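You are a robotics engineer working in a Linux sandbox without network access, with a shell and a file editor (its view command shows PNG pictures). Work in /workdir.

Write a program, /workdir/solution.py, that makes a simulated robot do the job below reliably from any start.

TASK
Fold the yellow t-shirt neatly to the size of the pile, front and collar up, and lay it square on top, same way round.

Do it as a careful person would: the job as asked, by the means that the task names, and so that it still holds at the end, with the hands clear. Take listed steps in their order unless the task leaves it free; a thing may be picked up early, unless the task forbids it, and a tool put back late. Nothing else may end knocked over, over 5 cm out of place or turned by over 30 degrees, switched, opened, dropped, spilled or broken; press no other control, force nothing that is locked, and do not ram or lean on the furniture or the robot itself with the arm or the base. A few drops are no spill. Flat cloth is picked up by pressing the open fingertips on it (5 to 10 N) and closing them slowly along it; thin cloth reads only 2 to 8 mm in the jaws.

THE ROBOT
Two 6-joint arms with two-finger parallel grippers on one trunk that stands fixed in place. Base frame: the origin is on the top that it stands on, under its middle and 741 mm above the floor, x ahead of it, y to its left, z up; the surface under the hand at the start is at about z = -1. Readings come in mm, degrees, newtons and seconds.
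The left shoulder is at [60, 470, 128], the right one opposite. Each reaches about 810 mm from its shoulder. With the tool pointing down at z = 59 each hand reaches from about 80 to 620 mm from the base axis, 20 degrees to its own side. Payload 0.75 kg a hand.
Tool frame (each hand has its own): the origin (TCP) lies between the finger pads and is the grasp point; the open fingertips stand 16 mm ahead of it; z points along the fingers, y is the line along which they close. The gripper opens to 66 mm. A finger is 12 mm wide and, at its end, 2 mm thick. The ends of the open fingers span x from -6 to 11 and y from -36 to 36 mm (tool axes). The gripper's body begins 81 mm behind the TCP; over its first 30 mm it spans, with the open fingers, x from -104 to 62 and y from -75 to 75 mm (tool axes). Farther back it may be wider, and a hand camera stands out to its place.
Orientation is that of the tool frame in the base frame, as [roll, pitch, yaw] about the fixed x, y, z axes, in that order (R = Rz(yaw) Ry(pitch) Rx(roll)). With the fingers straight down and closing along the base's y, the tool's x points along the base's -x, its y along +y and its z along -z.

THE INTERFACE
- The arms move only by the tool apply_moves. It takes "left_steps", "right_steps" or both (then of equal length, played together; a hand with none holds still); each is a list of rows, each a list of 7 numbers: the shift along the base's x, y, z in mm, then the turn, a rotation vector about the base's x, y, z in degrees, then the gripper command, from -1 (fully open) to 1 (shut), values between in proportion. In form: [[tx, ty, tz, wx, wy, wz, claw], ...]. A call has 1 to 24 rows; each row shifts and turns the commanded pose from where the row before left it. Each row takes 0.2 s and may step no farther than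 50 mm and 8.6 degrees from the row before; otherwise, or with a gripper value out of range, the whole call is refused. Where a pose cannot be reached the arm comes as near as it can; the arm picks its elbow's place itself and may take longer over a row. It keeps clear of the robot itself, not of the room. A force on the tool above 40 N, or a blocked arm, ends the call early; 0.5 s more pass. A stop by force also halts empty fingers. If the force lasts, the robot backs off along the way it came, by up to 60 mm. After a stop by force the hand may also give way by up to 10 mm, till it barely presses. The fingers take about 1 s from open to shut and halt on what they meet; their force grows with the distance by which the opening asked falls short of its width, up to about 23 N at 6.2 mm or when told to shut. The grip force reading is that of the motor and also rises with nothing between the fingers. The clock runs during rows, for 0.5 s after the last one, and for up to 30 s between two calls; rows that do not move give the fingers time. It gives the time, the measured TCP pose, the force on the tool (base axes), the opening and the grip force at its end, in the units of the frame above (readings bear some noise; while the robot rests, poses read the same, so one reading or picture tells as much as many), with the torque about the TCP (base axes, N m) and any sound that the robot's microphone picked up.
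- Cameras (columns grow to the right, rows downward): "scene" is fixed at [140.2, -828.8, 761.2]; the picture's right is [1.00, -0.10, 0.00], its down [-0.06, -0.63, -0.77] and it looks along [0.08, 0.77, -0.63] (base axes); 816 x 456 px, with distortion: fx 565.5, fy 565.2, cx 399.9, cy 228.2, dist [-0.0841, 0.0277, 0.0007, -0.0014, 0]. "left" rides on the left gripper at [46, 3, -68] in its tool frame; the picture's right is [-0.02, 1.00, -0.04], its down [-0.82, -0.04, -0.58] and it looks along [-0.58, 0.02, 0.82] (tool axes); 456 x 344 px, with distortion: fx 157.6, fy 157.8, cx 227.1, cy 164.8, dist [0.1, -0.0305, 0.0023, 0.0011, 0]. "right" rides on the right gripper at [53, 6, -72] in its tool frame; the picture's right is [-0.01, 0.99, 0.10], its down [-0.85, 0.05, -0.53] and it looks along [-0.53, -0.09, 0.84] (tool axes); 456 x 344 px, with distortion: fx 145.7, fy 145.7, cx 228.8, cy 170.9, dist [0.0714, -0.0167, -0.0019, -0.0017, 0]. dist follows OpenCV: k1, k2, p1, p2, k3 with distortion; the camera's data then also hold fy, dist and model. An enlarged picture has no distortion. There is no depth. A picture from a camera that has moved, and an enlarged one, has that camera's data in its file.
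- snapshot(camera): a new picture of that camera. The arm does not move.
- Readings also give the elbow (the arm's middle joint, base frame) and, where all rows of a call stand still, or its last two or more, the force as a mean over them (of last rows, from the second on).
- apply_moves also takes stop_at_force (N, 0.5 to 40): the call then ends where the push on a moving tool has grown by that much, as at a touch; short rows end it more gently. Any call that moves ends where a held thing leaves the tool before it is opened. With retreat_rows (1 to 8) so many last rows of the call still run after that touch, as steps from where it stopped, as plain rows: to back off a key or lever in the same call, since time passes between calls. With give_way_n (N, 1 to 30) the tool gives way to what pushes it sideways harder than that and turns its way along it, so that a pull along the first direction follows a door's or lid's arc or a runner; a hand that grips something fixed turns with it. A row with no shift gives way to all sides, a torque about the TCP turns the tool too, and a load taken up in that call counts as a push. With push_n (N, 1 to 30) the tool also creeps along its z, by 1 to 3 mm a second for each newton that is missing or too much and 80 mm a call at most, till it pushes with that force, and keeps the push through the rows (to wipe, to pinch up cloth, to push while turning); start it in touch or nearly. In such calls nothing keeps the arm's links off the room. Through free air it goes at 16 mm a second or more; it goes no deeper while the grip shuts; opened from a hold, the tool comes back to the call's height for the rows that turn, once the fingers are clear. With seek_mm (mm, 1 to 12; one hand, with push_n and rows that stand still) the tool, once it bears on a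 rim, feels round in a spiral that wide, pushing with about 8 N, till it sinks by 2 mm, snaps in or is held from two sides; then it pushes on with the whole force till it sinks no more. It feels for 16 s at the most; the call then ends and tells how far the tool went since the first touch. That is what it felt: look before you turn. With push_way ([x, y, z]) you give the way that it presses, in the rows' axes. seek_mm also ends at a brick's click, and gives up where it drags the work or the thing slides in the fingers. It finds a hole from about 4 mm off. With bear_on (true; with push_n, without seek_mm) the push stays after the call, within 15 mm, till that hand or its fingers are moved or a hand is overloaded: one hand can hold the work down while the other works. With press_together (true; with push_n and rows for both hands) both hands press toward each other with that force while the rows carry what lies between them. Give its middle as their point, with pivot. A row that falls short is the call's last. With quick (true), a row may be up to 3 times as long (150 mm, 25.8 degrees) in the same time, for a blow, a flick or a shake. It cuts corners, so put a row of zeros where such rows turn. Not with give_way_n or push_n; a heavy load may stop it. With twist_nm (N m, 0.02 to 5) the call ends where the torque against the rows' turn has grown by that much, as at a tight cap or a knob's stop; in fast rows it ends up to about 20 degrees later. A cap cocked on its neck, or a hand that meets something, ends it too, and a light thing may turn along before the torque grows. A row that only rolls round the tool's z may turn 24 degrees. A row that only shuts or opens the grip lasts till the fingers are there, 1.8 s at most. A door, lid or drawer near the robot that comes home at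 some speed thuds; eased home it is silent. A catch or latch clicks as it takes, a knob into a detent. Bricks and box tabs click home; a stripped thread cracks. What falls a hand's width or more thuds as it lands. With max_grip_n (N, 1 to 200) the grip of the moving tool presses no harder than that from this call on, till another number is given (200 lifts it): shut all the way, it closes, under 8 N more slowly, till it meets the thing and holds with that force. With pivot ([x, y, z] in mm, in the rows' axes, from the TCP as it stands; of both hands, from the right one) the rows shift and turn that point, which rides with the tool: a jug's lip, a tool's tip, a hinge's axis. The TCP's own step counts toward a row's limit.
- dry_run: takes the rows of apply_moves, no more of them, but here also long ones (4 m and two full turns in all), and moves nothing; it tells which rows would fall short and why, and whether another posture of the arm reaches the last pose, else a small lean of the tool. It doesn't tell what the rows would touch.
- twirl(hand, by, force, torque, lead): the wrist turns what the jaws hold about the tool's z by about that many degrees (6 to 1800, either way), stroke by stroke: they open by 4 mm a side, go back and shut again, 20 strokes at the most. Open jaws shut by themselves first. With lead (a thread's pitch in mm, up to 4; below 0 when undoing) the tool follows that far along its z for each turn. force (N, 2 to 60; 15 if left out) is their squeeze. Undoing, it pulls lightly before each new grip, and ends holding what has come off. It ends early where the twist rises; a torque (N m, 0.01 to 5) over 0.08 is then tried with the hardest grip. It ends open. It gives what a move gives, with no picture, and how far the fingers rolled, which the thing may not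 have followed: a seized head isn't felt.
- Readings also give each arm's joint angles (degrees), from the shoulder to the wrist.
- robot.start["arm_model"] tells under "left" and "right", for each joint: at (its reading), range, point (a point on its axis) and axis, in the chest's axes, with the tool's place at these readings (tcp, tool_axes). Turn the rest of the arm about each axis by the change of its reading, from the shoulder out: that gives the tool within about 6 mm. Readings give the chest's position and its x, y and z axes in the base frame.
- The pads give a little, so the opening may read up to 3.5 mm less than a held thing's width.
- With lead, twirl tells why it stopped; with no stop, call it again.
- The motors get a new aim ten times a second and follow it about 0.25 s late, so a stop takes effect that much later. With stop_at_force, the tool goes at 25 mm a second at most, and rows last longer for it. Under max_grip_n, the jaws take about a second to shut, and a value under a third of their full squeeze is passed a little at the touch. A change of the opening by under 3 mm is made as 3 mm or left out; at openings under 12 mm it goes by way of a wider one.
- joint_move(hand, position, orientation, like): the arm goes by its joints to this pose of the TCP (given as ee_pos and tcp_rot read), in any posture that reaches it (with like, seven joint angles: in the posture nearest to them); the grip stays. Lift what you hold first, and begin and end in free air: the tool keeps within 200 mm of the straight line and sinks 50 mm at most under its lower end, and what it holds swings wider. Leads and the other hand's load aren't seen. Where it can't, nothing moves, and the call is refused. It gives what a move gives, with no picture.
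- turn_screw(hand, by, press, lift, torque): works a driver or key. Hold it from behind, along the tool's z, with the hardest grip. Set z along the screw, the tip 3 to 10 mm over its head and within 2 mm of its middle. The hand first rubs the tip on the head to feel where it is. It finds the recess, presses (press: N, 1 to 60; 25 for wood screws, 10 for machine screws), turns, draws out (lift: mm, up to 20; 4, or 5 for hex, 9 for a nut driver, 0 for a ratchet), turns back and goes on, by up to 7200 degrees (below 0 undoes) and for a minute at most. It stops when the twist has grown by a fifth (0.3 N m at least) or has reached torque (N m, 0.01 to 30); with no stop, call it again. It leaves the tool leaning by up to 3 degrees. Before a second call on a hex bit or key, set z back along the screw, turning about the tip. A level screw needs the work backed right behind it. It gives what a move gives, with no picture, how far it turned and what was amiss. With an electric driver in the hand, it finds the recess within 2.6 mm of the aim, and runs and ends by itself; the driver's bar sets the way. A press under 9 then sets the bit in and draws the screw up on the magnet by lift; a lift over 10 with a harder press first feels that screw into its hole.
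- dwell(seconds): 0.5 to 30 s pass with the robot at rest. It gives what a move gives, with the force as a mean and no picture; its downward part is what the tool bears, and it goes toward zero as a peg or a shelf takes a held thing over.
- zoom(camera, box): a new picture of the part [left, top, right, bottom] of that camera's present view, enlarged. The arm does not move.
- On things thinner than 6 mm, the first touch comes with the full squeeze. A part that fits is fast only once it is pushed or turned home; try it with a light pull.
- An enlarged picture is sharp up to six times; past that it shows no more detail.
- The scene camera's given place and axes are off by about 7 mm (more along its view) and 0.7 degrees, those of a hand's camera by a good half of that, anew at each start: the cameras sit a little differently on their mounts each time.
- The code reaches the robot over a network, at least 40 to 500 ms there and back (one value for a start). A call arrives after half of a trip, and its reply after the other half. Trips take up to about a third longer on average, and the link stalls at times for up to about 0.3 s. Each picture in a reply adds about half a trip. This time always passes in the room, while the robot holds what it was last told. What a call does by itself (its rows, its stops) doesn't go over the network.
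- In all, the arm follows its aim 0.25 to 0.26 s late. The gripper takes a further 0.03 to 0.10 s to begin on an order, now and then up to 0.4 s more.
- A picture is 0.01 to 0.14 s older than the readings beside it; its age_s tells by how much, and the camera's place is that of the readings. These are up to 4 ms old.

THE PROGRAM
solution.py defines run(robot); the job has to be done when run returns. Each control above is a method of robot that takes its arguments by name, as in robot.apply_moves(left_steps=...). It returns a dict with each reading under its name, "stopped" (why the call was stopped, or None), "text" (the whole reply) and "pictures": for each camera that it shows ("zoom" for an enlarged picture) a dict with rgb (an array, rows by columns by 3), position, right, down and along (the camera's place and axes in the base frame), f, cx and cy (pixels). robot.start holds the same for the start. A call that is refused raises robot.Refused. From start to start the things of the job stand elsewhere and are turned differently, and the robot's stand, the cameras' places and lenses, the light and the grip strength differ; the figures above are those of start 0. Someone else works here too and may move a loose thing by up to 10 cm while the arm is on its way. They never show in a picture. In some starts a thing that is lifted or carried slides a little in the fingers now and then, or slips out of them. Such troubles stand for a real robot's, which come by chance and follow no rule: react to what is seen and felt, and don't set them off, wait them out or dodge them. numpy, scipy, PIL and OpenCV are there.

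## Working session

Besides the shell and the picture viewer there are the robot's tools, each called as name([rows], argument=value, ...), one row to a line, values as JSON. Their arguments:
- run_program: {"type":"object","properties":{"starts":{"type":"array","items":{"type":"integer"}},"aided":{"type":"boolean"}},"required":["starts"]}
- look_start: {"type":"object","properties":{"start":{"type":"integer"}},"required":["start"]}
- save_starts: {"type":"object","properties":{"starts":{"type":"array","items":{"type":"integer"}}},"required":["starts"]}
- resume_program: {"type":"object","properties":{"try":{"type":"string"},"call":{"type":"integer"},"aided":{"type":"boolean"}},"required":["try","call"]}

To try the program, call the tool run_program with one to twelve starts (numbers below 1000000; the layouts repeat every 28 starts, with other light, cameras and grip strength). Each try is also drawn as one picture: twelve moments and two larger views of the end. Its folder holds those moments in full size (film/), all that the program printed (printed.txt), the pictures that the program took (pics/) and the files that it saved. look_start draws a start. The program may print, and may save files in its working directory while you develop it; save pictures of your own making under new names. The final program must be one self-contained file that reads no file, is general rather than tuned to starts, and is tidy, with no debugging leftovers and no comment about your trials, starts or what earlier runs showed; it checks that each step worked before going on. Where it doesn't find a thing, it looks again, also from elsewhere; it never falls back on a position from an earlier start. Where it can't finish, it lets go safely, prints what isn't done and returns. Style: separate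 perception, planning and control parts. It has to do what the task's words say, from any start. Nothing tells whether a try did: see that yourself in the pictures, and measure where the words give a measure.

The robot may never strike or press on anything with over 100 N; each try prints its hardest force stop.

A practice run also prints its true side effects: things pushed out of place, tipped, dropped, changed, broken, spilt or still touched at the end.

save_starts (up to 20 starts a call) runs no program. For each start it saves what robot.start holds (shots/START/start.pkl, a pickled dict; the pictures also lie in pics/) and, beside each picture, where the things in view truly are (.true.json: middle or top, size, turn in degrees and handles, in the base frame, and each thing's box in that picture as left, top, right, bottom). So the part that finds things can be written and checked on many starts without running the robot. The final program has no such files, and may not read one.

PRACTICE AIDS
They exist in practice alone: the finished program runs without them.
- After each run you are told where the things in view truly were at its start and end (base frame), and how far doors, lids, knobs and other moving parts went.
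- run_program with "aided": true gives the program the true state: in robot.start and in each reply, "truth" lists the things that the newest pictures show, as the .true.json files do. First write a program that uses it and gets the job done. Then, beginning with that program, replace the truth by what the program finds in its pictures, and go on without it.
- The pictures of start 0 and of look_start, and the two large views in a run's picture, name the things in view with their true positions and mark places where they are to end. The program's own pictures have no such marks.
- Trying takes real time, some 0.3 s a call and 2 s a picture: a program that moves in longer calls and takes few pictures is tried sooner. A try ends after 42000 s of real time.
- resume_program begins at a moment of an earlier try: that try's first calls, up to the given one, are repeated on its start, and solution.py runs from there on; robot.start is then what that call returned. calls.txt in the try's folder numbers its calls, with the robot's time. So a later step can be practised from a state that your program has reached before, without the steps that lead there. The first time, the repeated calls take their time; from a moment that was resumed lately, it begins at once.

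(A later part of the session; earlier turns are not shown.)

View /workdir/pics/z2.png

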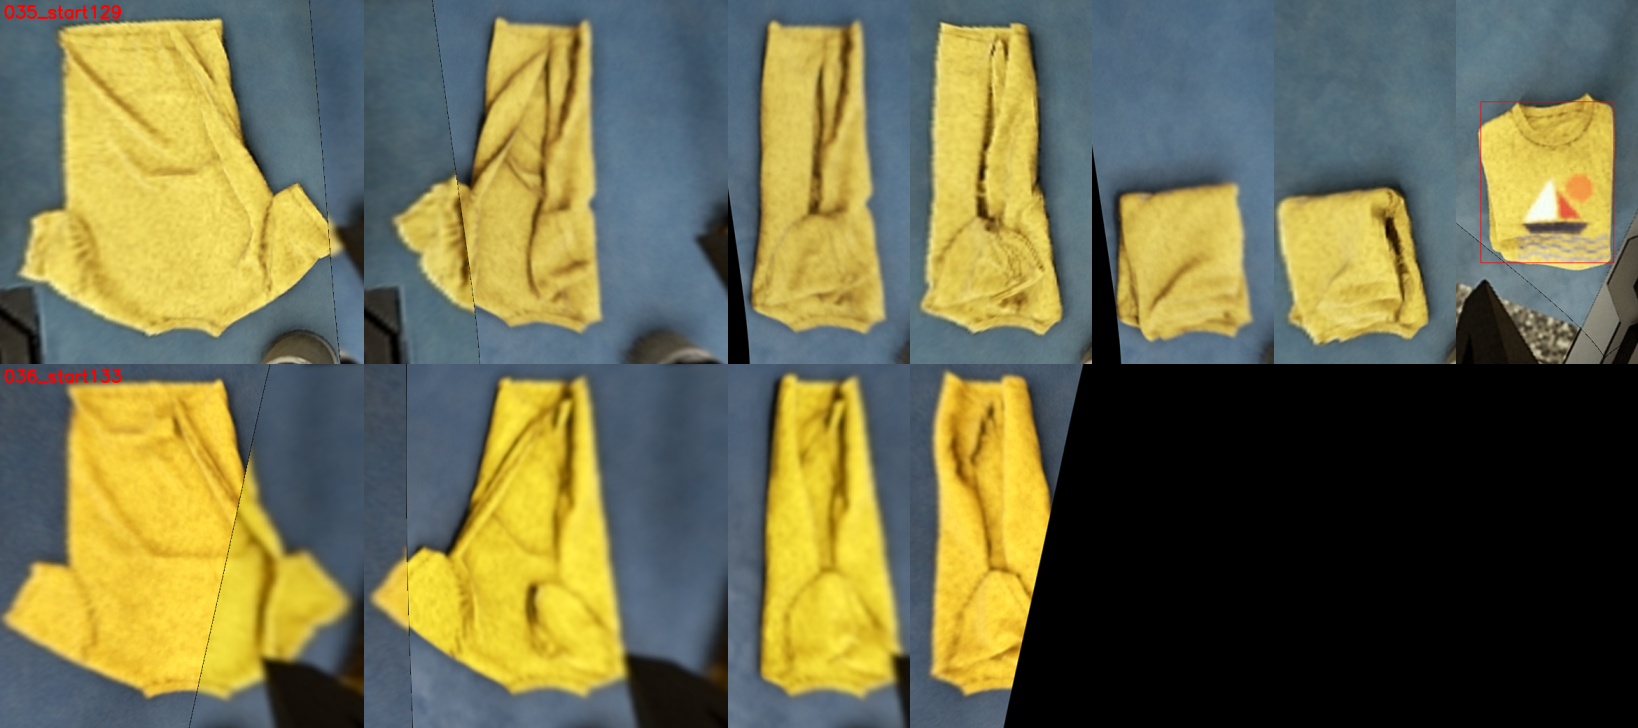

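```bash
cd /workdir; ls; wc -l src/*.py; cat src/f_plans.py
```

```text
__pycache__
dev
pics
runs
shots
solution.py
src
src_019
src_022
src_025
src_026
src_027
src_033
start0
  152 src/a_geometry.py
  186 src/b_cameras.py
  185 src/c_room.py
  206 src/d_shirt.py
  146 src/e_motion.py
  285 src/f_plans.py
  179 src/g_control.py
  297 src/h_job.py
 1636 total
# ======================================================================================
# Planning: where to look, where to take the shirt and where to bring it
# ======================================================================================

ASIDE = np.array([[270, 450, 360, 16, 0, -45], [270, -450, 360, 16, 0, 45]], float)
LOOKS = np.array([[[300, 260, 390, 8, -15, -90], [300, -100, 380, 2, 30, 90]],
                  [[320, 380, 410, 16, -3, -90], [300, -160, 390, 9, 10, 90]]], float)
SIDEWAYS = np.array([[322.0, -10.0], [322.0, 245.0]])
FULL_REACH, FULL_REACH_SAG = 780, 10
NEAREST_HANG, LEFTMOST_HANG = 95, 300
NEAREST_HEM_HANG, DRAG = 35, 25
# Ways of laying out what hangs: the part of the way gone, and the height as a part of its length.
SLOPE = ((0, 1), (0.25, 0.64), (0.58, 0.27), (0.82, 0.09), (1, 0))
STACKING_SLOPE = ((-0.06, 1.15), (-0.06, 0.9), (0.15, 0.72), (0.45, 0.44), (0.75, 0.28), (1, 0.22))
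HEM_INSET, SHOULDER_INSET = 23, 6   # of the side creases from the pile's width; the hem is to lie hidden
SLANT = 0
HEM_SHORT = 6                       # how far short of the collar the hem is laid
GRIP_INSET = 19                     # of the hands from the sides of the folded shirt
FINGER_BACK, FINGER_ROOM = 17, 38   # how far outside a held edge the outer finger is, and the room it needs
RISE, ARC = 12, 0.85                # a folded edge's height at the end, and its climb on the way


def survey_poses(k, shift):
    """Poses high over the table that work all joints of an arm while its camera looks down."""
    side, poses = (-1, 1)[k], []
    for x, y, z, out, across, turn in [
            (230, -470, 380, 22, 0, 90), (370, -400, 380, 8, 5, 115), (200, -320, 390, 18, 0, 0),
            (120, -260, 350, 12, 0, -55), (250, -240, 260, -12, 0, 10), (150, -120, 370, 12, 0, -50),
            (230, -60, 270, 0, -5, -10), (330, -20, 340, 30, 0, 60), (370, -170, 290, -5, 22, 105),
            (330, -120, 400, 16, 0, 35), (290, -260, 410, 14, -8, 70)]:
        place = np.array([x + shift, side * y, z - shift])
        radial = outward(HANDS[k], place)
        lean = out * heading(radial) + side * across * heading(radial + 90)
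        poses.append(np.r_[place, lean, radial + side * turn])
    return poses


def pose_over_pile(k, pile, mount, turn):
    """A pose that puts a hand's camera straight above the pile."""
    radial = outward(HANDS[k], pile.frame.origin)
    yaw = radial + turn
    pose = np.r_[pile.frame.origin, pile.top + 420, 16 * heading(radial) - 4 * heading(yaw), yaw]
    pose[:3] -= tool_axes(pose) @ mount
    return pose


def bare_spot(room):
    """A place for the left hand to feel the table's height."""
    score = np.minimum(signed_distance(room.bare), 110) - 0.2 * norm(MAP - [380, 200])
    return MAP[np.unravel_index(score.argmax(), score.shape)]


def choose_place(room):
    """Where the shirt is to lie flat: a frame at the middle of its hem, pointing to its collar."""
    length, width = room.pile.size * [SHIRT_LENGTH, 0.5]
    half = [(0, BODY_WIDTH), (0.3, BODY_WIDTH), (0.55, 0.85 * SLEEVE_SPAN), (0.8, SLEEVE_SPAN),
            (0.93, BODY_WIDTH), (1, 0.6)]
    shape = [(a * length, side * b * width) for a, b in half for side in (1, -1)]

    def cost(frame):
        points = frame.world(shape)
        gaps = [room.pile.gap(points) - 35, -room.wall.local(points)[:, 0] - 45,
                (norm(points[:, None] - DRUMS[:, :2]) - DRUMS[:, 2]).min(1) - 38]
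        gaps += [norm(points[:, None] - room.things).min(1) - 70] if len(room.things) else []
        middle_line = frame.world([(0, width), (0.75 * length, -40)])
        gaps.append(690 - norm(middle_line - SHOULDER["right"][:2]))
        beyond_hang = frame.world((length, 15 - BODY_WIDTH * width))[1] - LEFTMOST_HANG
        return ((np.minimum(np.concatenate(gaps), 0) ** 2).sum() - 2 * frame.origin[0]
                - 2 * min(room.pile.gap(points).min(), 70) + 2 * max(beyond_hang, 0)
                + 0.5 * frame.world((length / 2, 0))[1] + bearing(-frame.along) ** 2)

    return min((Frame(np.array([x, y], float), -heading(angle)) for x in range(480, 551, 10)
                for y in range(40, 241, 10) for angle in range(-15, 11, 5)), key=cost)


def off_pile(place, inward, pile):
    """A place on the shirt's edge, moved in as far as leaves room for the outer finger beside the pile."""
    places = place + np.outer(np.arange(0, 37, 3), inward)
    return places[np.minimum(pile.gap(places - FINGER_BACK * inward), FINGER_ROOM).argmax()]


@dataclass
class Hold:
    """A way to take the shirt: for both hands a place on its edge and the way in from there."""
    places: np.ndarray
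    inward: np.ndarray
    bite: float                 # how far in from the edge the inner finger comes down
    route: object               # gives the poses that follow, from the poses of the pinch
    moving: np.ndarray
    cost: float = 0.0
    leans: np.ndarray = 0.0
    spare: float = 8.0          # how far outside the edge the outer finger comes down
    level: float = 1.5          # how much it matters that both fingertips be at one height

    @property
    def opening(self):
        return self.bite + self.spare

    def pinches(self, planner):
        """The safe poses for the pinch, each with how awkward it is."""
        places, moving = self.places + (self.bite - self.opening / 2) * self.inward, self.moving
        radial = np.array([outward(hand, place) for hand, place in zip(HANDS, places)])
        yaws = radial + wrap(bearing(self.inward) + 90 - radial, 180)
        upright = np.c_[places, [planner.room.table] * 2, np.zeros((2, 2)) + self.leans]
        wished = np.array([
            np.where(moving[:, None], np.c_[upright, yaws - 180 * np.sign(yaws - radial) * flip], ASIDE)
            for flip in {tuple(moving & flip) for flip in ((0, 0), (0, 1), (1, 0), (1, 1))}])
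        poses = planner.settle(wished, moving, level=self.level * moving)
        strain = (0.5 * norm((poses - wished)[..., 3:5]) + abs(poses - wished)[..., 5]
                  + 0.2 * abs(poses[..., 5] - radial) + 170 * abs(tool_axes(poses)[..., 2, 1]))
        costs = self.cost + strain @ moving + 5 * planner.faults(poses).max(-1)
        return [(cost, pose) for cost, pose in zip(costs, poses) if planner.is_safe(pose)]


def choose_hold(planner, holds):
    """The easiest of some holds whose route is safe all along, with the poses of its pinch; or None."""
    options = [(cost, hold, goal) for hold in holds for cost, goal in hold.pinches(planner)]
    best, lowest = None, np.inf
    for cost, hold, goal in sorted(options, key=lambda option: option[0]):
        if cost > lowest - 10:
            break
        try:
            track = planner.track(goal, hold.route(goal), hold.moving)
        except Setback:
            continue
        off = (track[-1] - hold.route(goal)[-1])[hold.moving]
        cost += (0.4 * norm(off[:, 3:5]) + abs(off[:, 5])).sum() + 3 * planner.faults(track).max()
        if cost < lowest:
            best, lowest = (hold, goal), cost
    return best


def holding_poses(start, stations, keep_lean=False):
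    """Poses of both hands for stations (middle, height, bearing from right to left, width)."""
    first, poses = bearing(start[0] - start[1]), []
    yaws = start[:, 5] + wrap(first - start[:, 5], 180)
    for middle, height, angle, width in stations:
        leans = keep_lean * np.outer(start[:, 3:5] @ heading(first), heading(angle))
        poses.append(np.c_[middle + np.outer([0.5, -0.5], width * heading(angle)), [height] * 2,
                           leans, yaws + wrap(angle - 90) - wrap(first - 90)])
    return poses


@dataclass
class Lay:
    """A route that lets the shirt hang from both hands and then draws it out flat behind them."""
    start: np.ndarray
    end: np.ndarray
    angle: float
    floor: float
    length: float
    widest: float

    def lift(self, taken):
        middle, across = taken[:, :2].mean(0), (taken[0] - taken[1])[:2]
        angle = 90 + wrap(bearing(across) - 90)
        return holding_poses(taken, [
            (middle + part * (self.start - middle), self.floor + rise * self.length,
             angle + part * (self.angle - angle), norm(across) - 15)
            for part, rise in ((0.1, 0.5), (0.4, 0.95), (0.7, 1), (1, 1))])

    def slope(self, taken, width):
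        return holding_poses(taken, [
            (self.start + part * (self.end - self.start), self.floor + 14 + drop * (self.length - 14),
             self.angle, width)
            for part, drop in SLOPE])

    def __call__(self, taken):
        return self.lift(taken) + self.slope(taken, max(self.widest, norm((taken[0] - taken[1])[:2]) - 15))


def spreading_holds(shirt, part, pair, front_up, place, room):
    """The two ways round to take a pair of corners, each with the lay that suits it.

    The shirt is to end back up with its hem away from the robot.  If the hands have it the wrong
    way round for that, they lay it sideways, from where they can take it the other way round.
    """
    length, width = room.pile.size
    for left, right in (pair, pair[::-1]):
        across = left.place - right.place
        trails_near = leftward(across) @ (shirt.centre - right.place) > 0
        wrong = {"sleeves": trails_near != front_up, "hem": trails_near == front_up}.get(part, False)
        widest = {"tips": 0, "hem": BODY_WIDTH * width - 25}.get(part, 2.25 * width)
        hang = length * (1.65 if part == "sleeves" else 2)
        if part == "sleeves" and wrong:
            lay = Lay(*SIDEWAYS, 0, room.table + FULL_REACH_SAG, hang, widest)
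        else:
            end = place.world((25 if part == "hem" else 40, 0))
            nearest = max(NEAREST_HEM_HANG, end[0] - hang - DRAG) if part == "hem" else NEAREST_HANG
            start = end + place.along * (nearest - end[0]) / place.along[0]
            start[1] = min(start[1], LEFTMOST_HANG - max(widest, norm(across) - 30) / 2)
            lay = Lay(start, end, bearing(-place.along) + 90, room.table, hang, widest)
        places = [off_pile(corner.place, corner.inward, room.pile) for corner in (left, right)]
        yield Hold(np.array(places), np.array([left.inward, right.inward]), 24 if part == "hem" else 38,
                   lay, BOTH, 2 * abs(wrap(bearing(across) - 110)) + 300 * wrong)


def drawing_route(start, place, room):
    """Poses that lift the shirt clear by one hand, whichever it is, and draw it out on its place."""
    poses = [raised(start, max(room.table + 300 - start[:, 2].min(), 0))]
    for along, height in ((330, 450), (260, 300), (150, 120), (30, 25)):
        spot = place.world((along, 0))
        poses.append(np.array([[*spot, room.table + height, 0, 0, outward(hand, spot)] for hand in HANDS]))
    return poses


def fetching_holds(shirt, place, room, tried):
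    """Holds by one hand at any corner, from which the shirt hangs free and falls open."""
    return [Hold(np.array([off_pile(corner.place, corner.inward, room.pile)] * 2),
                 np.array([corner.inward] * 2), 30, lambda taken: drawing_route(taken, place, room), only(k),
                 200 * sum(norm(corner.place - spot) < 40 for spot in tried)
                 - 0.3 * (corner.sharpness + corner.place @ place.along))
            for corner in shirt.corners for k in range(2)]


def folding_hold(places, targets, moving, rise, bite):
    """A hold that turns the edge at places over to targets without pulling at the rest."""
    way = unit(targets - places)

    def route(taken):
        travel = targets - (bite - 8) * way - taken[:, :2]
        return [np.c_[taken[:, :2] + part * travel,
                      taken[:, 2] + rise + ARC * min(part, 1 - part) * norm(travel),
                      (1 - part) * taken[:, 3:5] - 25 * part * way, taken[:, 5]]
                for part in (0.06, 0.25, 0.45, 0.6, 0.8, 1)]

    return Hold(places, way, bite, route, moving)


def side_fold(flat, shirt, toward, side, part, room):
    """Holds for either hand that fold the hem's corner or the sleeve in.

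    The part is taken where it lies now, and brought to where it belongs by the shirt as it lay flat.
    """
    frame, length = flat.axis(toward)
    half = room.pile.size[1] / 2
    crease = line_through(*frame.world([(0, side * (half - HEM_INSET)), (length, side * (half - SHOULDER_INSET + SLANT * (part == "hem")))]))
    before, now = (state.side_grip(frame, length, part, side) for state in (flat, shirt))
    grip = off_pile(now, -side * leftward(frame.along), room.pile)
    target = crease.mirrored(before + grip - now)
    return [folding_hold(np.array([grip] * 2), np.array([target] * 2), only(k), RISE, 24) for k in range(2)]


def half_fold(shirt, toward, room):
    """The hold that lays the hem of a strip on its collar."""
    strip = fit_block(shirt.mask, 0, toward)
    end = strip.size[0] / 2
    frame = line_through(shirt.middle_at(strip.frame, 30 - end), shirt.middle_at(strip.frame, end - 90))
    reach = np.clip(shirt.width_at(frame, 0) / 2 - 20, 46, 58)
    places = np.array([shirt.edge_at(frame, 1, side, -1) for side in (-reach, reach)])
    middle = (frame.local(places)[:, 0].mean() + frame.local(shirt.edge)[:, 0].max() - HEM_SHORT) / 2
    crease = Frame(frame.world((middle, 0)), leftward(frame.along))
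    return folding_hold(places, crease.mirrored(places), BOTH, RISE + 6, 32)


def stacking_hold(shirt, parcel, room, bite=32):
    """A hold that lifts a folded shirt by its fold and draws it onto the pile over the collar's edge.

    A hand that has to lean to reach the pile leans from the start, so as not to twist its corner.
    It then touches with the outer corners of its fingertips, and is set farther in.  Both also lean
    toward the collar, so that the outer finger gets down past all layers.
    """
    pile, frame, length = room.pile, parcel.frame, parcel.size[0] - bite + 4
    leans = np.clip(0.3 * (norm(pile.frame.origin - SHOULDERS) - 620), 22, 35) * [1, -1]
    fold = frame.local([shirt.edge_at(frame, 1, side, -1) for side in (-55, 55)])[:, 0].mean()
    sides = [frame.local(shirt.edge_at(frame, 0, fold + bite, side))[1] - side * GRIP_INSET
             for side in (-1, 1)]
    places = frame.world([(fold, side) for side in sides + 0.2 * leans])

    def route(taken):
        middle, across = taken[:, :2].mean(0), (taken[0] - taken[1])[:2]
        stations = [(middle + part * length * frame.along, height, bearing(across), norm(across))
                    for part, height in ((0.3, room.table + 0.55 * length), (0.4, pile.top + length + 30))]
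        for part, rise in STACKING_SLOPE:
            stations.append((pile.frame.world((parcel.size[0] / 2 - part * length, -frame.local(middle)[1])),
                             pile.top + rise * length, bearing(pile.frame.along) + 90, norm(across)))
        poses = np.array(holding_poses(taken, stations, keep_lean=True))
        reach = poses[..., :2] - SHOULDERS
        poses[..., :2] -= (unit(reach) * np.maximum(norm(reach) - FULL_REACH, 0)[..., None]).sum(1)[:, None]
        return poses

    return Hold(places, np.array([frame.along] * 2), bite, route, BOTH,
                leans=np.c_[[12, 12], leans] @ frame.axes, spare=16, level=0)
```

```bash
cd /workdir; cat src/h_job.py
```

```text
# ======================================================================================
# The job
# ======================================================================================

MOST_STEPS, MOST_MISSES = 70, 7
LIFTS = ("tips", "ends", "sleeves", "hem")
STROKE = 14     # how far the fingers stroke an edge that they have laid down


class Job:
    """Looks at the shirt, does the step that its state calls for, and looks again."""

    def __init__(self, robot):
        self.calibration = Calibration(robot.start)
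        self.planner = Planner(Room())
        self.arms = Arms(robot, self.calibration, self.planner)
        self.place = None               # where the shirt is to lie flat
        self.last = None                # the last step, unless the shirt was disturbed since
        self.held = self.trail = None   # where the hands last let go of it, and which way it trailed
        self.lifts = []                 # the parts by which it has been lifted
        self.misses = 0                 # steps in a row that ended before they moved the shirt
        self.tried = []                 # the places at which they went for it
        self.stackings = 0              # how often it has been laid on the pile

    @property
    def room(self):
        return self.planner.room

    # ---- looking

    def survey(self, shift):
        """Calibrates arms and cameras, and finds the table, the wall and the pile."""
        arms = self.arms
        arms.claws[:] = OPEN
        arms.travel(ASIDE)
        views = [arms.view("scene")]
        for k, hand in enumerate(HANDS):
            for pose in survey_poses(k, shift):
                arms.travel(np.array([pose, pose]), only(k))
                views.append(arms.view(hand))
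            arms.travel(ASIDE, only(k))
        points = self.calibration.fit(views)
        arms.aim = arms.poses()
        self.planner.room = map_room(views[1:], points)
        self.planner.room = self.measure_pile()
        self.feel_table()
        self.place = choose_place(self.room)

    def views_of(self, pile):
        k = int(pile.frame.origin[1] < 0)
        poses, views = ASIDE.copy(), []
        self.arms.claws[:] = OPEN
        for turn in (-90, 90):
            poses[k] = pose_over_pile(k, pile, self.calibration.mounts[HANDS[k]][0], turn)
            self.arms.travel(poses)
            views.append(self.arms.view(HANDS[k]))
        return views

    def measure_pile(self):
        """The room with the pile as seen from straight above, following it if it isn't where it was."""
        room = self.room
        for _ in range(3):
            before = room.pile
            top = PileTop(self.views_of(before), room, before.top - 6)
            room = replace(room, pile=top.block(before.top), sample=top)
            if norm(room.pile.frame.origin - before.frame.origin) < 20:
                break
        return room

    def find_pile_again(self):
        room = self.measure_pile()
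        if abs(room.pile.size - self.room.pile.size).max() < 10:
            self.planner.room = room

    def feel_table(self):
        spot = bare_spot(self.room)
        goal = np.array([[*spot, -5, 0, 0, outward("left", spot)], self.arms.aim[1]])
        self.arms.approach(goal, only(0), 13)
        self.arms.press(goal, only(0), claw_for(13), hover=25)
        self.room.table = self.arms.poses()[0, 2]
        self.arms.withdraw(only(0))

    def look(self):
        """The shirt on the table, or None if it isn't seen there from the sides either."""
        self.arms.claws[:] = OPEN
        views = []
        for stations in (LOOKS, [ASIDE]):
            for poses in stations:
                self.arms.travel(poses)
                views += [self.arms.view(hand) for hand in HANDS]
            if find_shirt(views, replace(self.room, pile=self.room.pile.loaded())):
                return find_shirt(views, self.room)
        return None

    # ---- spreading

    def take(self, shirt, choice, thickness=3, full_grip=HELD_OPENING):
        """Pinches the shirt's edge in a chosen hold, aiming by a close look; twice if the grip is thin."""
        if choice is None:
            raise Setback("the hands cannot get at the shirt there")
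        arms, (hold, goal) = self.arms, choice
        self.tried += list(hold.places[hold.moving])
        if not hold.moving.all():
            arms.travel(ASIDE, ~hold.moving)
        for least in (full_grip, HELD_OPENING):
            arms.approach(goal, hold.moving, hold.opening)
            shifts = np.array([
                shirt.shift_seen(arms.view(HANDS[k]), goal[k, :2], self.room.table + 0.6 * thickness,
                                 least=0.6 - 0.3 * self.misses)
                for k in np.flatnonzero(hold.moving)])
            if thickness > 3:   # on a folded shirt the two hands stay abreast
                shifts = hold.inward[0] * (shifts @ hold.inward[0]).mean()
            taken = goal.copy()
            taken[hold.moving, :2] += shifts
            if self.pinch(taken, hold.moving, 9 + thickness, least):
                taken[hold.moving, 2] = arms.poses()[hold.moving, 2]
                return hold, taken
        raise Setback("the fingers did not catch the cloth")

    def pinch(self, goal, moving, hover, least=HELD_OPENING):
        caught = self.arms.pinch(goal, moving, hover, least)
        if caught:
            self.last, self.misses, self.tried = None, 0, []
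        return caught

    def next_corners(self, shirt):
        """Parts and corners by which to lift the shirt next, the most promising first."""
        width = BODY_WIDTH * self.room.pile.size[1]
        if self.last in LIFTS:
            ends = shirt.free_ends(self.held)
            if self.last in ("hem", "ends") and (pair := shirt.hem(width, -self.trail, 0.58)):
                if self.last == "ends" and not shirt.printed:
                    yield "hem", pair
                yield "sleeves", ends
            yield "hem", shirt.hem(width, self.trail, 0.45 if self.last == "sleeves" else 0.7)
            if self.lifts[-2:] != ["sleeves"] * 2:
                yield "sleeves", shirt.sleeves(self.held)
            yield "ends", ends
            yield "sleeves", shirt.with_held(max(ends, key=lambda end: end.place @ self.trail), self.held)
        for pair in shirt.tips()[:4]:
            yield "tips", pair

    def choose_lift(self, shirt):
        front_up = shirt.printed or self.last == "sleeves"
        for part, pair in self.next_corners(shirt):
            if pair and span(pair) > 140:
                holds = spreading_holds(shirt, part, pair, front_up, self.place, self.room)
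                if choice := choose_hold(self.planner, holds):
                    return part, choice
        return None, None

    def spread(self, shirt):
        """Lifts the shirt by two corners, draws the hands apart till it is taut and lays it out."""
        part, choice = self.choose_lift(shirt)
        hold, taken = self.take(shirt, choice)
        arms, lay, pulls = self.arms, hold.route, []
        arms.carry(lay.lift(taken), speed=240)
        width = norm((arms.aim[0] - arms.aim[1])[:2])
        while width < lay.widest - 5:
            width = min(width + 20, lay.widest)
            arms.carry(lay.slope(taken, width)[:1], speed=110)
            pulls.append(arms.tension())
            if pulls[-1] > max(min(pulls) + 4, 6.5):
                width -= 10
                break
        arms.level()
        arms.carry(lay.slope(taken, width)[1:])
        self.held, self.trail = arms.poses()[:, :2], unit(lay.start - lay.end)
        arms.smooth_off(30 * unit(np.outer([0.4, -0.4], heading(lay.angle)) - self.trail))
        self.last, self.lifts = part, self.lifts + [part]

    # ---- folding

    def fold_over(self, shirt, holds, thickness=3):
        hold, taken = self.take(shirt, choose_hold(self.planner, holds), thickness)
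        self.arms.carry(hold.route(taken), hold.moving, speed=150)
        self.arms.trim(hold.route(taken)[-1], hold.moving)
        self.arms.smooth_off(STROKE * hold.inward, hold.moving)

    def fold_sides(self, flat):
        """Folds each side in: the hem's corner, and then the sleeve, which has been drawn along a little."""
        shirt = flat
        for side in (1, -1):
            self.fold_over(shirt, side_fold(flat, shirt, self.place.along, side, "hem", self.room))
            shirt = self.look()
            if shirt is None:
                raise Setback("the shirt is not where it was seen")
            self.fold_over(shirt, side_fold(flat, shirt, self.place.along, side, "sleeve", self.room))
        self.last = "sides"

    def fold_half(self, shirt):
        self.fold_over(shirt, [half_fold(shirt, self.place.along, self.room)], thickness=8)
        self.last = "half"

    def stack(self, shirt):
        """Turns the folded shirt over onto the pile."""
        self.find_pile_again()
        parcel = fit_block(shirt.mask, 0, self.place.along)
        choice = choose_hold(self.planner, [stacking_hold(shirt, parcel, self.room)])
        hold, taken = self.take(shirt, choice, thickness=18, full_grip=4.4)
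        arms, route = self.arms, hold.route(taken)
        arms.carry(route[:3])
        arms.level()
        arms.carry(route[3:], speed=120)
        arms.trim(route[-1], BOTH)
        arms.smooth_off(np.outer([-STROKE] * 2, self.room.pile.frame.along), opening=26)
        self.last, self.stackings = "stack", self.stackings + 1

    def is_done(self):
        """Checks the shirt on the pile, at first with a margin on the 25 mm that it may be off."""
        return lies_square(self.views_of(self.room.pile), self.room, min(20 + 2 * self.stackings, 25))

    # ---- recovering

    def set_down(self):
        """Frees the hands; what one of them still holds is first drawn out on the table."""
        arms, holding = self.arms, self.arms.holding()
        holding = only(0) if holding.all() else holding
        arms.let_go(~holding)
        arms.travel(ASIDE, ~holding)
        if holding.any():
            arms.move(drawing_route(arms.aim, self.place, self.room), holding)
            arms.let_go(holding)

    def fetch(self, shirt):
        """Starts afresh with a shirt that is badly folded or that two hands cannot get at."""
        self.take(shirt, choose_hold(self.planner, fetching_holds(shirt, self.place, self.room, self.tried)))
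        self.set_down()

    def take_off_pile(self):
        pile = self.room.pile
        moving = only(int(pile.frame.origin[1] < 0))
        spot = pile.frame.world(40 * heading(180 + 135 * self.misses))
        goal = np.array([[*spot, pile.top + 10, 0, 0, outward(hand, spot)] for hand in HANDS])
        self.arms.travel(ASIDE)
        self.arms.approach(goal, moving, 55)
        if not self.pinch(goal, moving, hover=30):
            raise Setback("the fingers did not catch the cloth")
        self.set_down()

    # ---- the whole

    def step(self):
        """Does what comes next, if the last step has worked; tells whether the job is done."""
        pile, toward = self.room.pile, self.place.along
        stacked = self.last == "stack" and self.misses < 2
        if stacked and self.is_done():
            return True
        shirt = None if stacked else self.look()
        if shirt is None:
            self.take_off_pile()
        elif self.misses >= 3:
            self.fetch(shirt)
        elif self.last == "hem" and lies_flat(shirt, pile, toward):
            self.fold_sides(shirt)
        elif self.last == "sides" and is_strip(shirt, pile, toward):
            self.fold_half(shirt)
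        elif self.last == "half" and is_parcel(shirt, pile, toward):
            self.stack(shirt)
        elif self.last in ("sides", "half"):
            self.fetch(shirt)
        else:
            self.spread(shirt)
        return False

    def work(self):
        for shift in (0, 20, -20):
            if self.place is None:
                with suppress(Setback):
                    self.survey(shift)
        if self.place is None:
            raise Setback("the pile was not found")
        for _ in range(MOST_STEPS):
            try:
                if self.step():
                    return
            except Setback as setback:
                self.misses += 1
                if self.misses > MOST_MISSES:
                    raise
                print(f"Trying again, since {setback}.")
                with suppress(Setback):
                    self.set_down()
                    if self.last != "stack":
                        self.find_pile_again()
        raise Setback("it would not come to lie as it should")


def run(robot):
    job = Job(robot)
    try:
        job.work()
        print("The t-shirt is folded and lies on the pile.")
    except Setback as setback:
        print(f"Not done: the t-shirt does not lie neatly folded on the pile, since {setback}.")
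    with suppress(Setback):
        job.set_down()
```

```bash
cd /workdir; cat src/d_shirt.py; diff src/f_plans.py src_033/f_plans.py; diff src/h_job.py src_033/h_job.py
```

```text
# ======================================================================================
# Perception: the shirt
# ======================================================================================

# A t-shirt's usual measures, in lengths and widths of a folded one.
SHIRT_LENGTH, BODY_WIDTH, SLEEVE_SPAN = 1.92, 1.7, 2.5


@dataclass
class Corner:
    index: int
    place: np.ndarray
    inward: np.ndarray
    sharpness: float


def span(pair):
    return norm(pair[0].place - pair[1].place)


def find_shirt(views, room):
    """The largest piece of cloth of the pile's colour on the table beside it, if there is any."""
    maps = yellow_maps(views, room.table + 3)
    for view, yellow in zip(views, maps):
        share = (room.pile.top - room.table) / (view.place[2] - room.table)
        for part in (share, share / 2):
            yellow[room.pile.gap(MAP + part * (view.place[:2] - MAP)) < 12] = np.nan
    inside = room.before_wall() & (room.pile.gap(MAP) > 16) & (MAP[..., 0] > -70)
    inside &= (norm(MAP) > 45) & (abs(MAP[..., 1]) < 540)
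    yellow = np.where(inside, np.fmin.reduce(maps), -1)
    found = [blob for blob in blobs(cloth_mask(yellow), 1.2e4)
             if np.nanmedian(yellow[blob]) > 0.45 * room.sample.plain]
    return Shirt(found[0], yellow) if found else None


class Shirt:
    """The shirt's outline on the table, and whether its print shows."""

    def __init__(self, mask, yellow):
        self.mask, self.edge, self.depth = mask, outline_of(mask), signed_distance(mask)
        self.centre, self.area, self.known = MAP[mask].mean(0), mask.sum() * CELL ** 2, yellow > -1
        plain = np.nanmedian(yellow[mask])
        self.printed = (yellow[self.depth > 12] < 0.45 * plain).sum() * CELL ** 2 > 500
        self.corners = self.find_corners()

    def shift_seen(self, view, place, height, least):
        """How far from its place on the map a close view shows a stretch of the edge."""
        yellow = np.nan_to_num(yellow_maps([view], height)[0])
        cloth = (yellow > 0.2).astype(float) - (yellow < -0.12)
        near = self.known & (norm(MAP - place) < 55)
        shifts = np.mgrid[-24:25, -24:25].reshape(2, -1).T
        seen = sample(cloth, MAP[near] + shifts[:, None])
        match = seen @ np.clip(self.depth[near] / 3, -1, 1) / (abs(seen).sum(1) + 1)
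        best = (match - 2e-4 * dot(shifts, shifts)).argmax()
        if match[best] < least:
            raise Setback("the shirt is not where it was seen")
        return shifts[best]

    def corner_at(self, index, reach=14):
        before, place, after = self.edge[(index + np.array([-reach, 0, reach])) % len(self.edge)]
        return Corner(index, place, leftward(unit(after - before)),
                      wrap(bearing(after - place) - bearing(place - before)))

    def find_corners(self):
        corners = [self.corner_at(i) for i in range(len(self.edge))]
        peaks = ndimage.maximum_filter1d([c.sharpness for c in corners], 25, mode="wrap")
        return [c for c, peak in zip(corners, peaks) if c.sharpness >= max(peak, 28)]

    def corner_near(self, place):
        return min(self.corners, key=lambda c: norm(c.place - place) - 0.3 * c.sharpness)

    def stretch(self, first, last):
        """The edge from one index on to another."""
        return self.edge[(first + np.arange((last - first) % len(self.edge) + 1)) % len(self.edge)]

    def tips(self):
        """Pairs of pointed ends, those that lie farthest apart first."""
        return sorted(combinations(self.corners, 2), reverse=True,
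                      key=lambda pair: span(pair) + 0.5 * (pair[0].sharpness + pair[1].sharpness))

    def free_ends(self, held):
        """The two outer corners of the end that trailed when the shirt was laid out."""
        across = unit(held[0] - held[1])
        frame = Frame(held.mean(0), leftward(across) * np.sign(leftward(across) @ (self.centre - held[0])))
        length = frame.local(self.edge)[:, 0].max()
        far = [c for c in self.corners if frame.local(c.place)[0] > 0.5 * length] or self.corners
        return [max(far, key=lambda c: frame.local(c.place) @ heading(angle) + 0.2 * c.sharpness)
                for angle in (55, -55)]

    def sleeves(self, held):
        """Both sleeves' ends, after the shirt was laid out by two places of which one is a sleeve.

        The other sleeve shows by the notch of its armpit.
        """
        hull = np.sort(cv2.convexHull(self.edge.astype(np.float32), returnPoints=False).ravel())
        notches = []
        for first, last in zip(hull, np.roll(hull, -1)):
            part = self.stretch(first, last)
            depth = line_through(part[0], part[-1]).local(part)[:, 1].max()
            ends = [self.corner_near(end) for end in part[[0, -1]]]
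            ends = [end for end in ends if norm(held - end.place).min() > 110]
            if depth > 15 and len(ends) == 2:
                cuff = min(ends, key=lambda end: norm(held - end.place).min())
                notches.append((depth, cuff))
        return self.with_held(max(notches, key=lambda notch: notch[0])[1], held) if notches else None

    def with_held(self, corner, held):
        """A corner, paired with the farther of those by which the shirt was laid out."""
        other = held[norm(held - corner.place).argmax()]
        return corner, self.corner_near(other + 20 * unit(other - self.centre))

    def hem(self, width, facing, least):
        """The ends of a straight edge of about that width between two square corners."""
        best, best_score = None, least
        for a in self.corners:
            for b in self.corners:
                length = norm(b.place - a.place)
                if not 0.72 * width < length < 1.15 * width:
                    continue
                frame = line_through(a.place, b.place)
                bow = abs(frame.local(self.stretch(a.index, b.index))[:, 1]).max()
                grid = np.stack(np.meshgrid([-35, 20, length - 20, length + 35], np.arange(20, 140, 10)), -1)
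                cover = sample(self.mask, frame.world(grid)).mean(0) @ [-0.5, 0.5, 0.5, -0.5]
                score = (cover - bow / 150 - abs(length / width - 1)
                         - 0.5 * (1 + leftward(frame.along) @ facing))
                if score > best_score:
                    best, best_score = (a, b), score
        return best

    def axis(self, toward):
        """Of the spread shirt, a frame at the hem's middle that points to the collar, and the length."""
        frame = Frame(self.centre, toward)
        for _ in range(2):
            hem = np.median([frame.local(self.edge_at(frame, 1, v, -1))[0] for v in range(-80, 81, 20)])
            middles = [self.middle_at(frame, u) for u in hem + np.arange(40, 211, 10)]
            slope, middle = np.polyfit(*frame.local(middles).T, 1)
            frame = Frame(frame.world((hem, middle + slope * hem)), unit([1, slope] @ frame.axes))
        length = np.mean([frame.local(self.edge_at(frame, 1, v, 1))[0] for v in (-40, 0, 40)])
        across = frame.local(self.edge)[:, 1]
        collar = frame.local([self.extreme([1, 0.1 * side] @ frame.axes, abs(across - 50 * side) < 22)
                              for side in (1, -1)])
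        return line_through(frame.origin, frame.world((length, collar[:, 1].mean()))), length

    def width_at(self, frame, along):
        return norm(self.edge_at(frame, 0, along, 1) - self.edge_at(frame, 0, along, -1))

    def middle_at(self, frame, along):
        return (self.edge_at(frame, 0, along, 1) + self.edge_at(frame, 0, along, -1)) / 2

    def extreme(self, direction, part=slice(None)):
        """The place on the edge, or on a part of it, that lies farthest in a direction."""
        return self.edge[part][(self.edge[part] @ direction).argmax()]

    def edge_at(self, frame, axis, value, side):
        """The outermost place on one side at which one of a frame's coordinates has a value."""
        local = frame.local(self.edge)
        return self.edge[(side * local[:, 1 - axis] - 20 * abs(local[:, axis] - value)).argmax()]

    def side_grip(self, frame, length, part, side):
        """Where to take a side edge: just below the sleeve's tip, or just above the hem."""
        upper = frame.local(self.edge)[:, 0] > length / 2
        slant, step, half = {"sleeve": (0.45, -16, upper), "hem": (-1, 13, ~upper)}[part]
        tip = self.extreme([slant, side] @ frame.axes, half)
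        return self.edge_at(frame, 0, frame.local(tip)[0] + step, side)


# ======================================================================================
# Perception: whether a step has worked
# ======================================================================================

def lies_flat(shirt, pile, toward):
    """Spread out at full length, back up, the collar toward a direction."""
    length, width = pile.size * [SHIRT_LENGTH, BODY_WIDTH]
    if shirt.printed or not shirt.hem(width, -toward, 0.7):
        return False
    frame, seen = shirt.axis(toward)
    return seen > 0.965 * length and min(shirt.width_at(frame, u) for u in (50, 200)) > 0.9 * width


def is_strip(shirt, pile, toward):
    """Both sides folded in: about as wide as the pile, and filling its rectangle."""
    strip = fit_block(shirt.mask, 0, toward)
    hem = shirt.width_at(strip.frame, 40 - strip.size[0] / 2)
    return (strip.size[0] > 0.95 * SHIRT_LENGTH * pile.size[0] and hem > 0.6 * pile.size[1]
            and -28 < strip.size[1] - pile.size[1] < 14 and shirt.area > 0.78 * strip.size.prod())


def is_parcel(shirt, pile, toward):
    """Folded to about the pile's size, and filling its rectangle."""
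    size = fit_block(shirt.mask, 0, toward).size
    return (abs(size - pile.size - [0, -8]) < 21).all() and shirt.area > 0.8 * size.prod()


def lies_square(views, room, allowed):
    """Nothing hangs far over the pile's edges, and the print lies as that of the shirt below does."""
    pile = room.pile
    top = PileTop(views, room, pile.top + 20)
    local = pile.frame.local(MAP[top.mask])
    overhang = np.array([local.max(0), -local.min(0)]) - pile.size / 2
    oversize = overhang.sum(0) - 6      # the pile's size leaves out the tips that count here
    likeness, frame = top.frame_like(room.sample, pile.frame)
    ends = np.outer([0.4, -0.4], [pile.size[0], 0])
    astray = abs(pile.frame.local(frame.world(ends)) - ends)
    return likeness > 0.7 and max(overhang.max(), oversize.max(), astray.max()) < allowed


16d15
< SLANT = 0
216,217c215,217
< def folding_hold(places, targets, moving, rise, bite):
<     """A hold that turns the edge at places over to targets without pulling at the rest."""
---
> def folding_hold(places, crease, moving, rise, bite):
>     """A hold that turns the edge at places over a crease without pulling at the rest."""
>     targets = crease.mirrored(places)
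230,231c230,231
< def side_fold(flat, shirt, toward, side, part, room):
<     """Holds for either hand that fold the hem's corner or the sleeve in.
---
> def side_folds(shirt, toward, side, room):
>     """The two steps that fold one side in, each as a hold for the left hand and one for the right.
233c233
<     The part is taken where it lies now, and brought to where it belongs by the shirt as it lay flat.
---
>     The hem's corner is first turned about a line to the armpit, so as not to drag the sleeve.
235c235
<     frame, length = flat.axis(toward)
---
>     frame, length = shirt.axis(toward)
237,241c237,242
<     crease = line_through(*frame.world([(0, side * (half - HEM_INSET)), (length, side * (half - SHOULDER_INSET + SLANT * (part == "hem")))]))
<     before, now = (state.side_grip(frame, length, part, side) for state in (flat, shirt))
<     grip = off_pile(now, -side * leftward(frame.along), room.pile)
<     target = crease.mirrored(before + grip - now)
<     return [folding_hold(np.array([grip] * 2), np.array([target] * 2), only(k), RISE, 24) for k in range(2)]
---
>     foot, head = frame.world([(0, side * (half - HEM_INSET)), (length, side * (half - SHOULDER_INSET))])
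>     crease, slant = line_through(foot, head), line_through(foot, shirt.edge_at(frame, 0, 0.48 * length, side))
>     grips = [off_pile(shirt.side_grip(frame, length, part, side), -side * leftward(frame.along), room.pile)
>              for part in ("hem", "sleeve")]
>     return [[folding_hold(np.array([grip, grip]), line, only(k), RISE, 24) for k in range(2)]
>             for grip, line in zip(grips, (slant, crease))]
253c254
<     return folding_hold(places, crease.mirrored(places), BOTH, RISE + 6, 32)
---
>     return folding_hold(places, crease, BOTH, RISE + 6, 32)
180,182c180
<     def fold_sides(self, flat):
<         """Folds each side in: the hem's corner, and then the sleeve, which has been drawn along a little."""
<         shirt = flat
---
>     def fold_sides(self, shirt):
184,188c182,183
<             self.fold_over(shirt, side_fold(flat, shirt, self.place.along, side, "hem", self.room))
<             shirt = self.look()
<             if shirt is None:
<                 raise Setback("the shirt is not where it was seen")
<             self.fold_over(shirt, side_fold(flat, shirt, self.place.along, side, "sleeve", self.room))
---
>             for holds in side_folds(shirt, self.place.along, side, self.room):
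>                 self.fold_over(shirt, holds)
```

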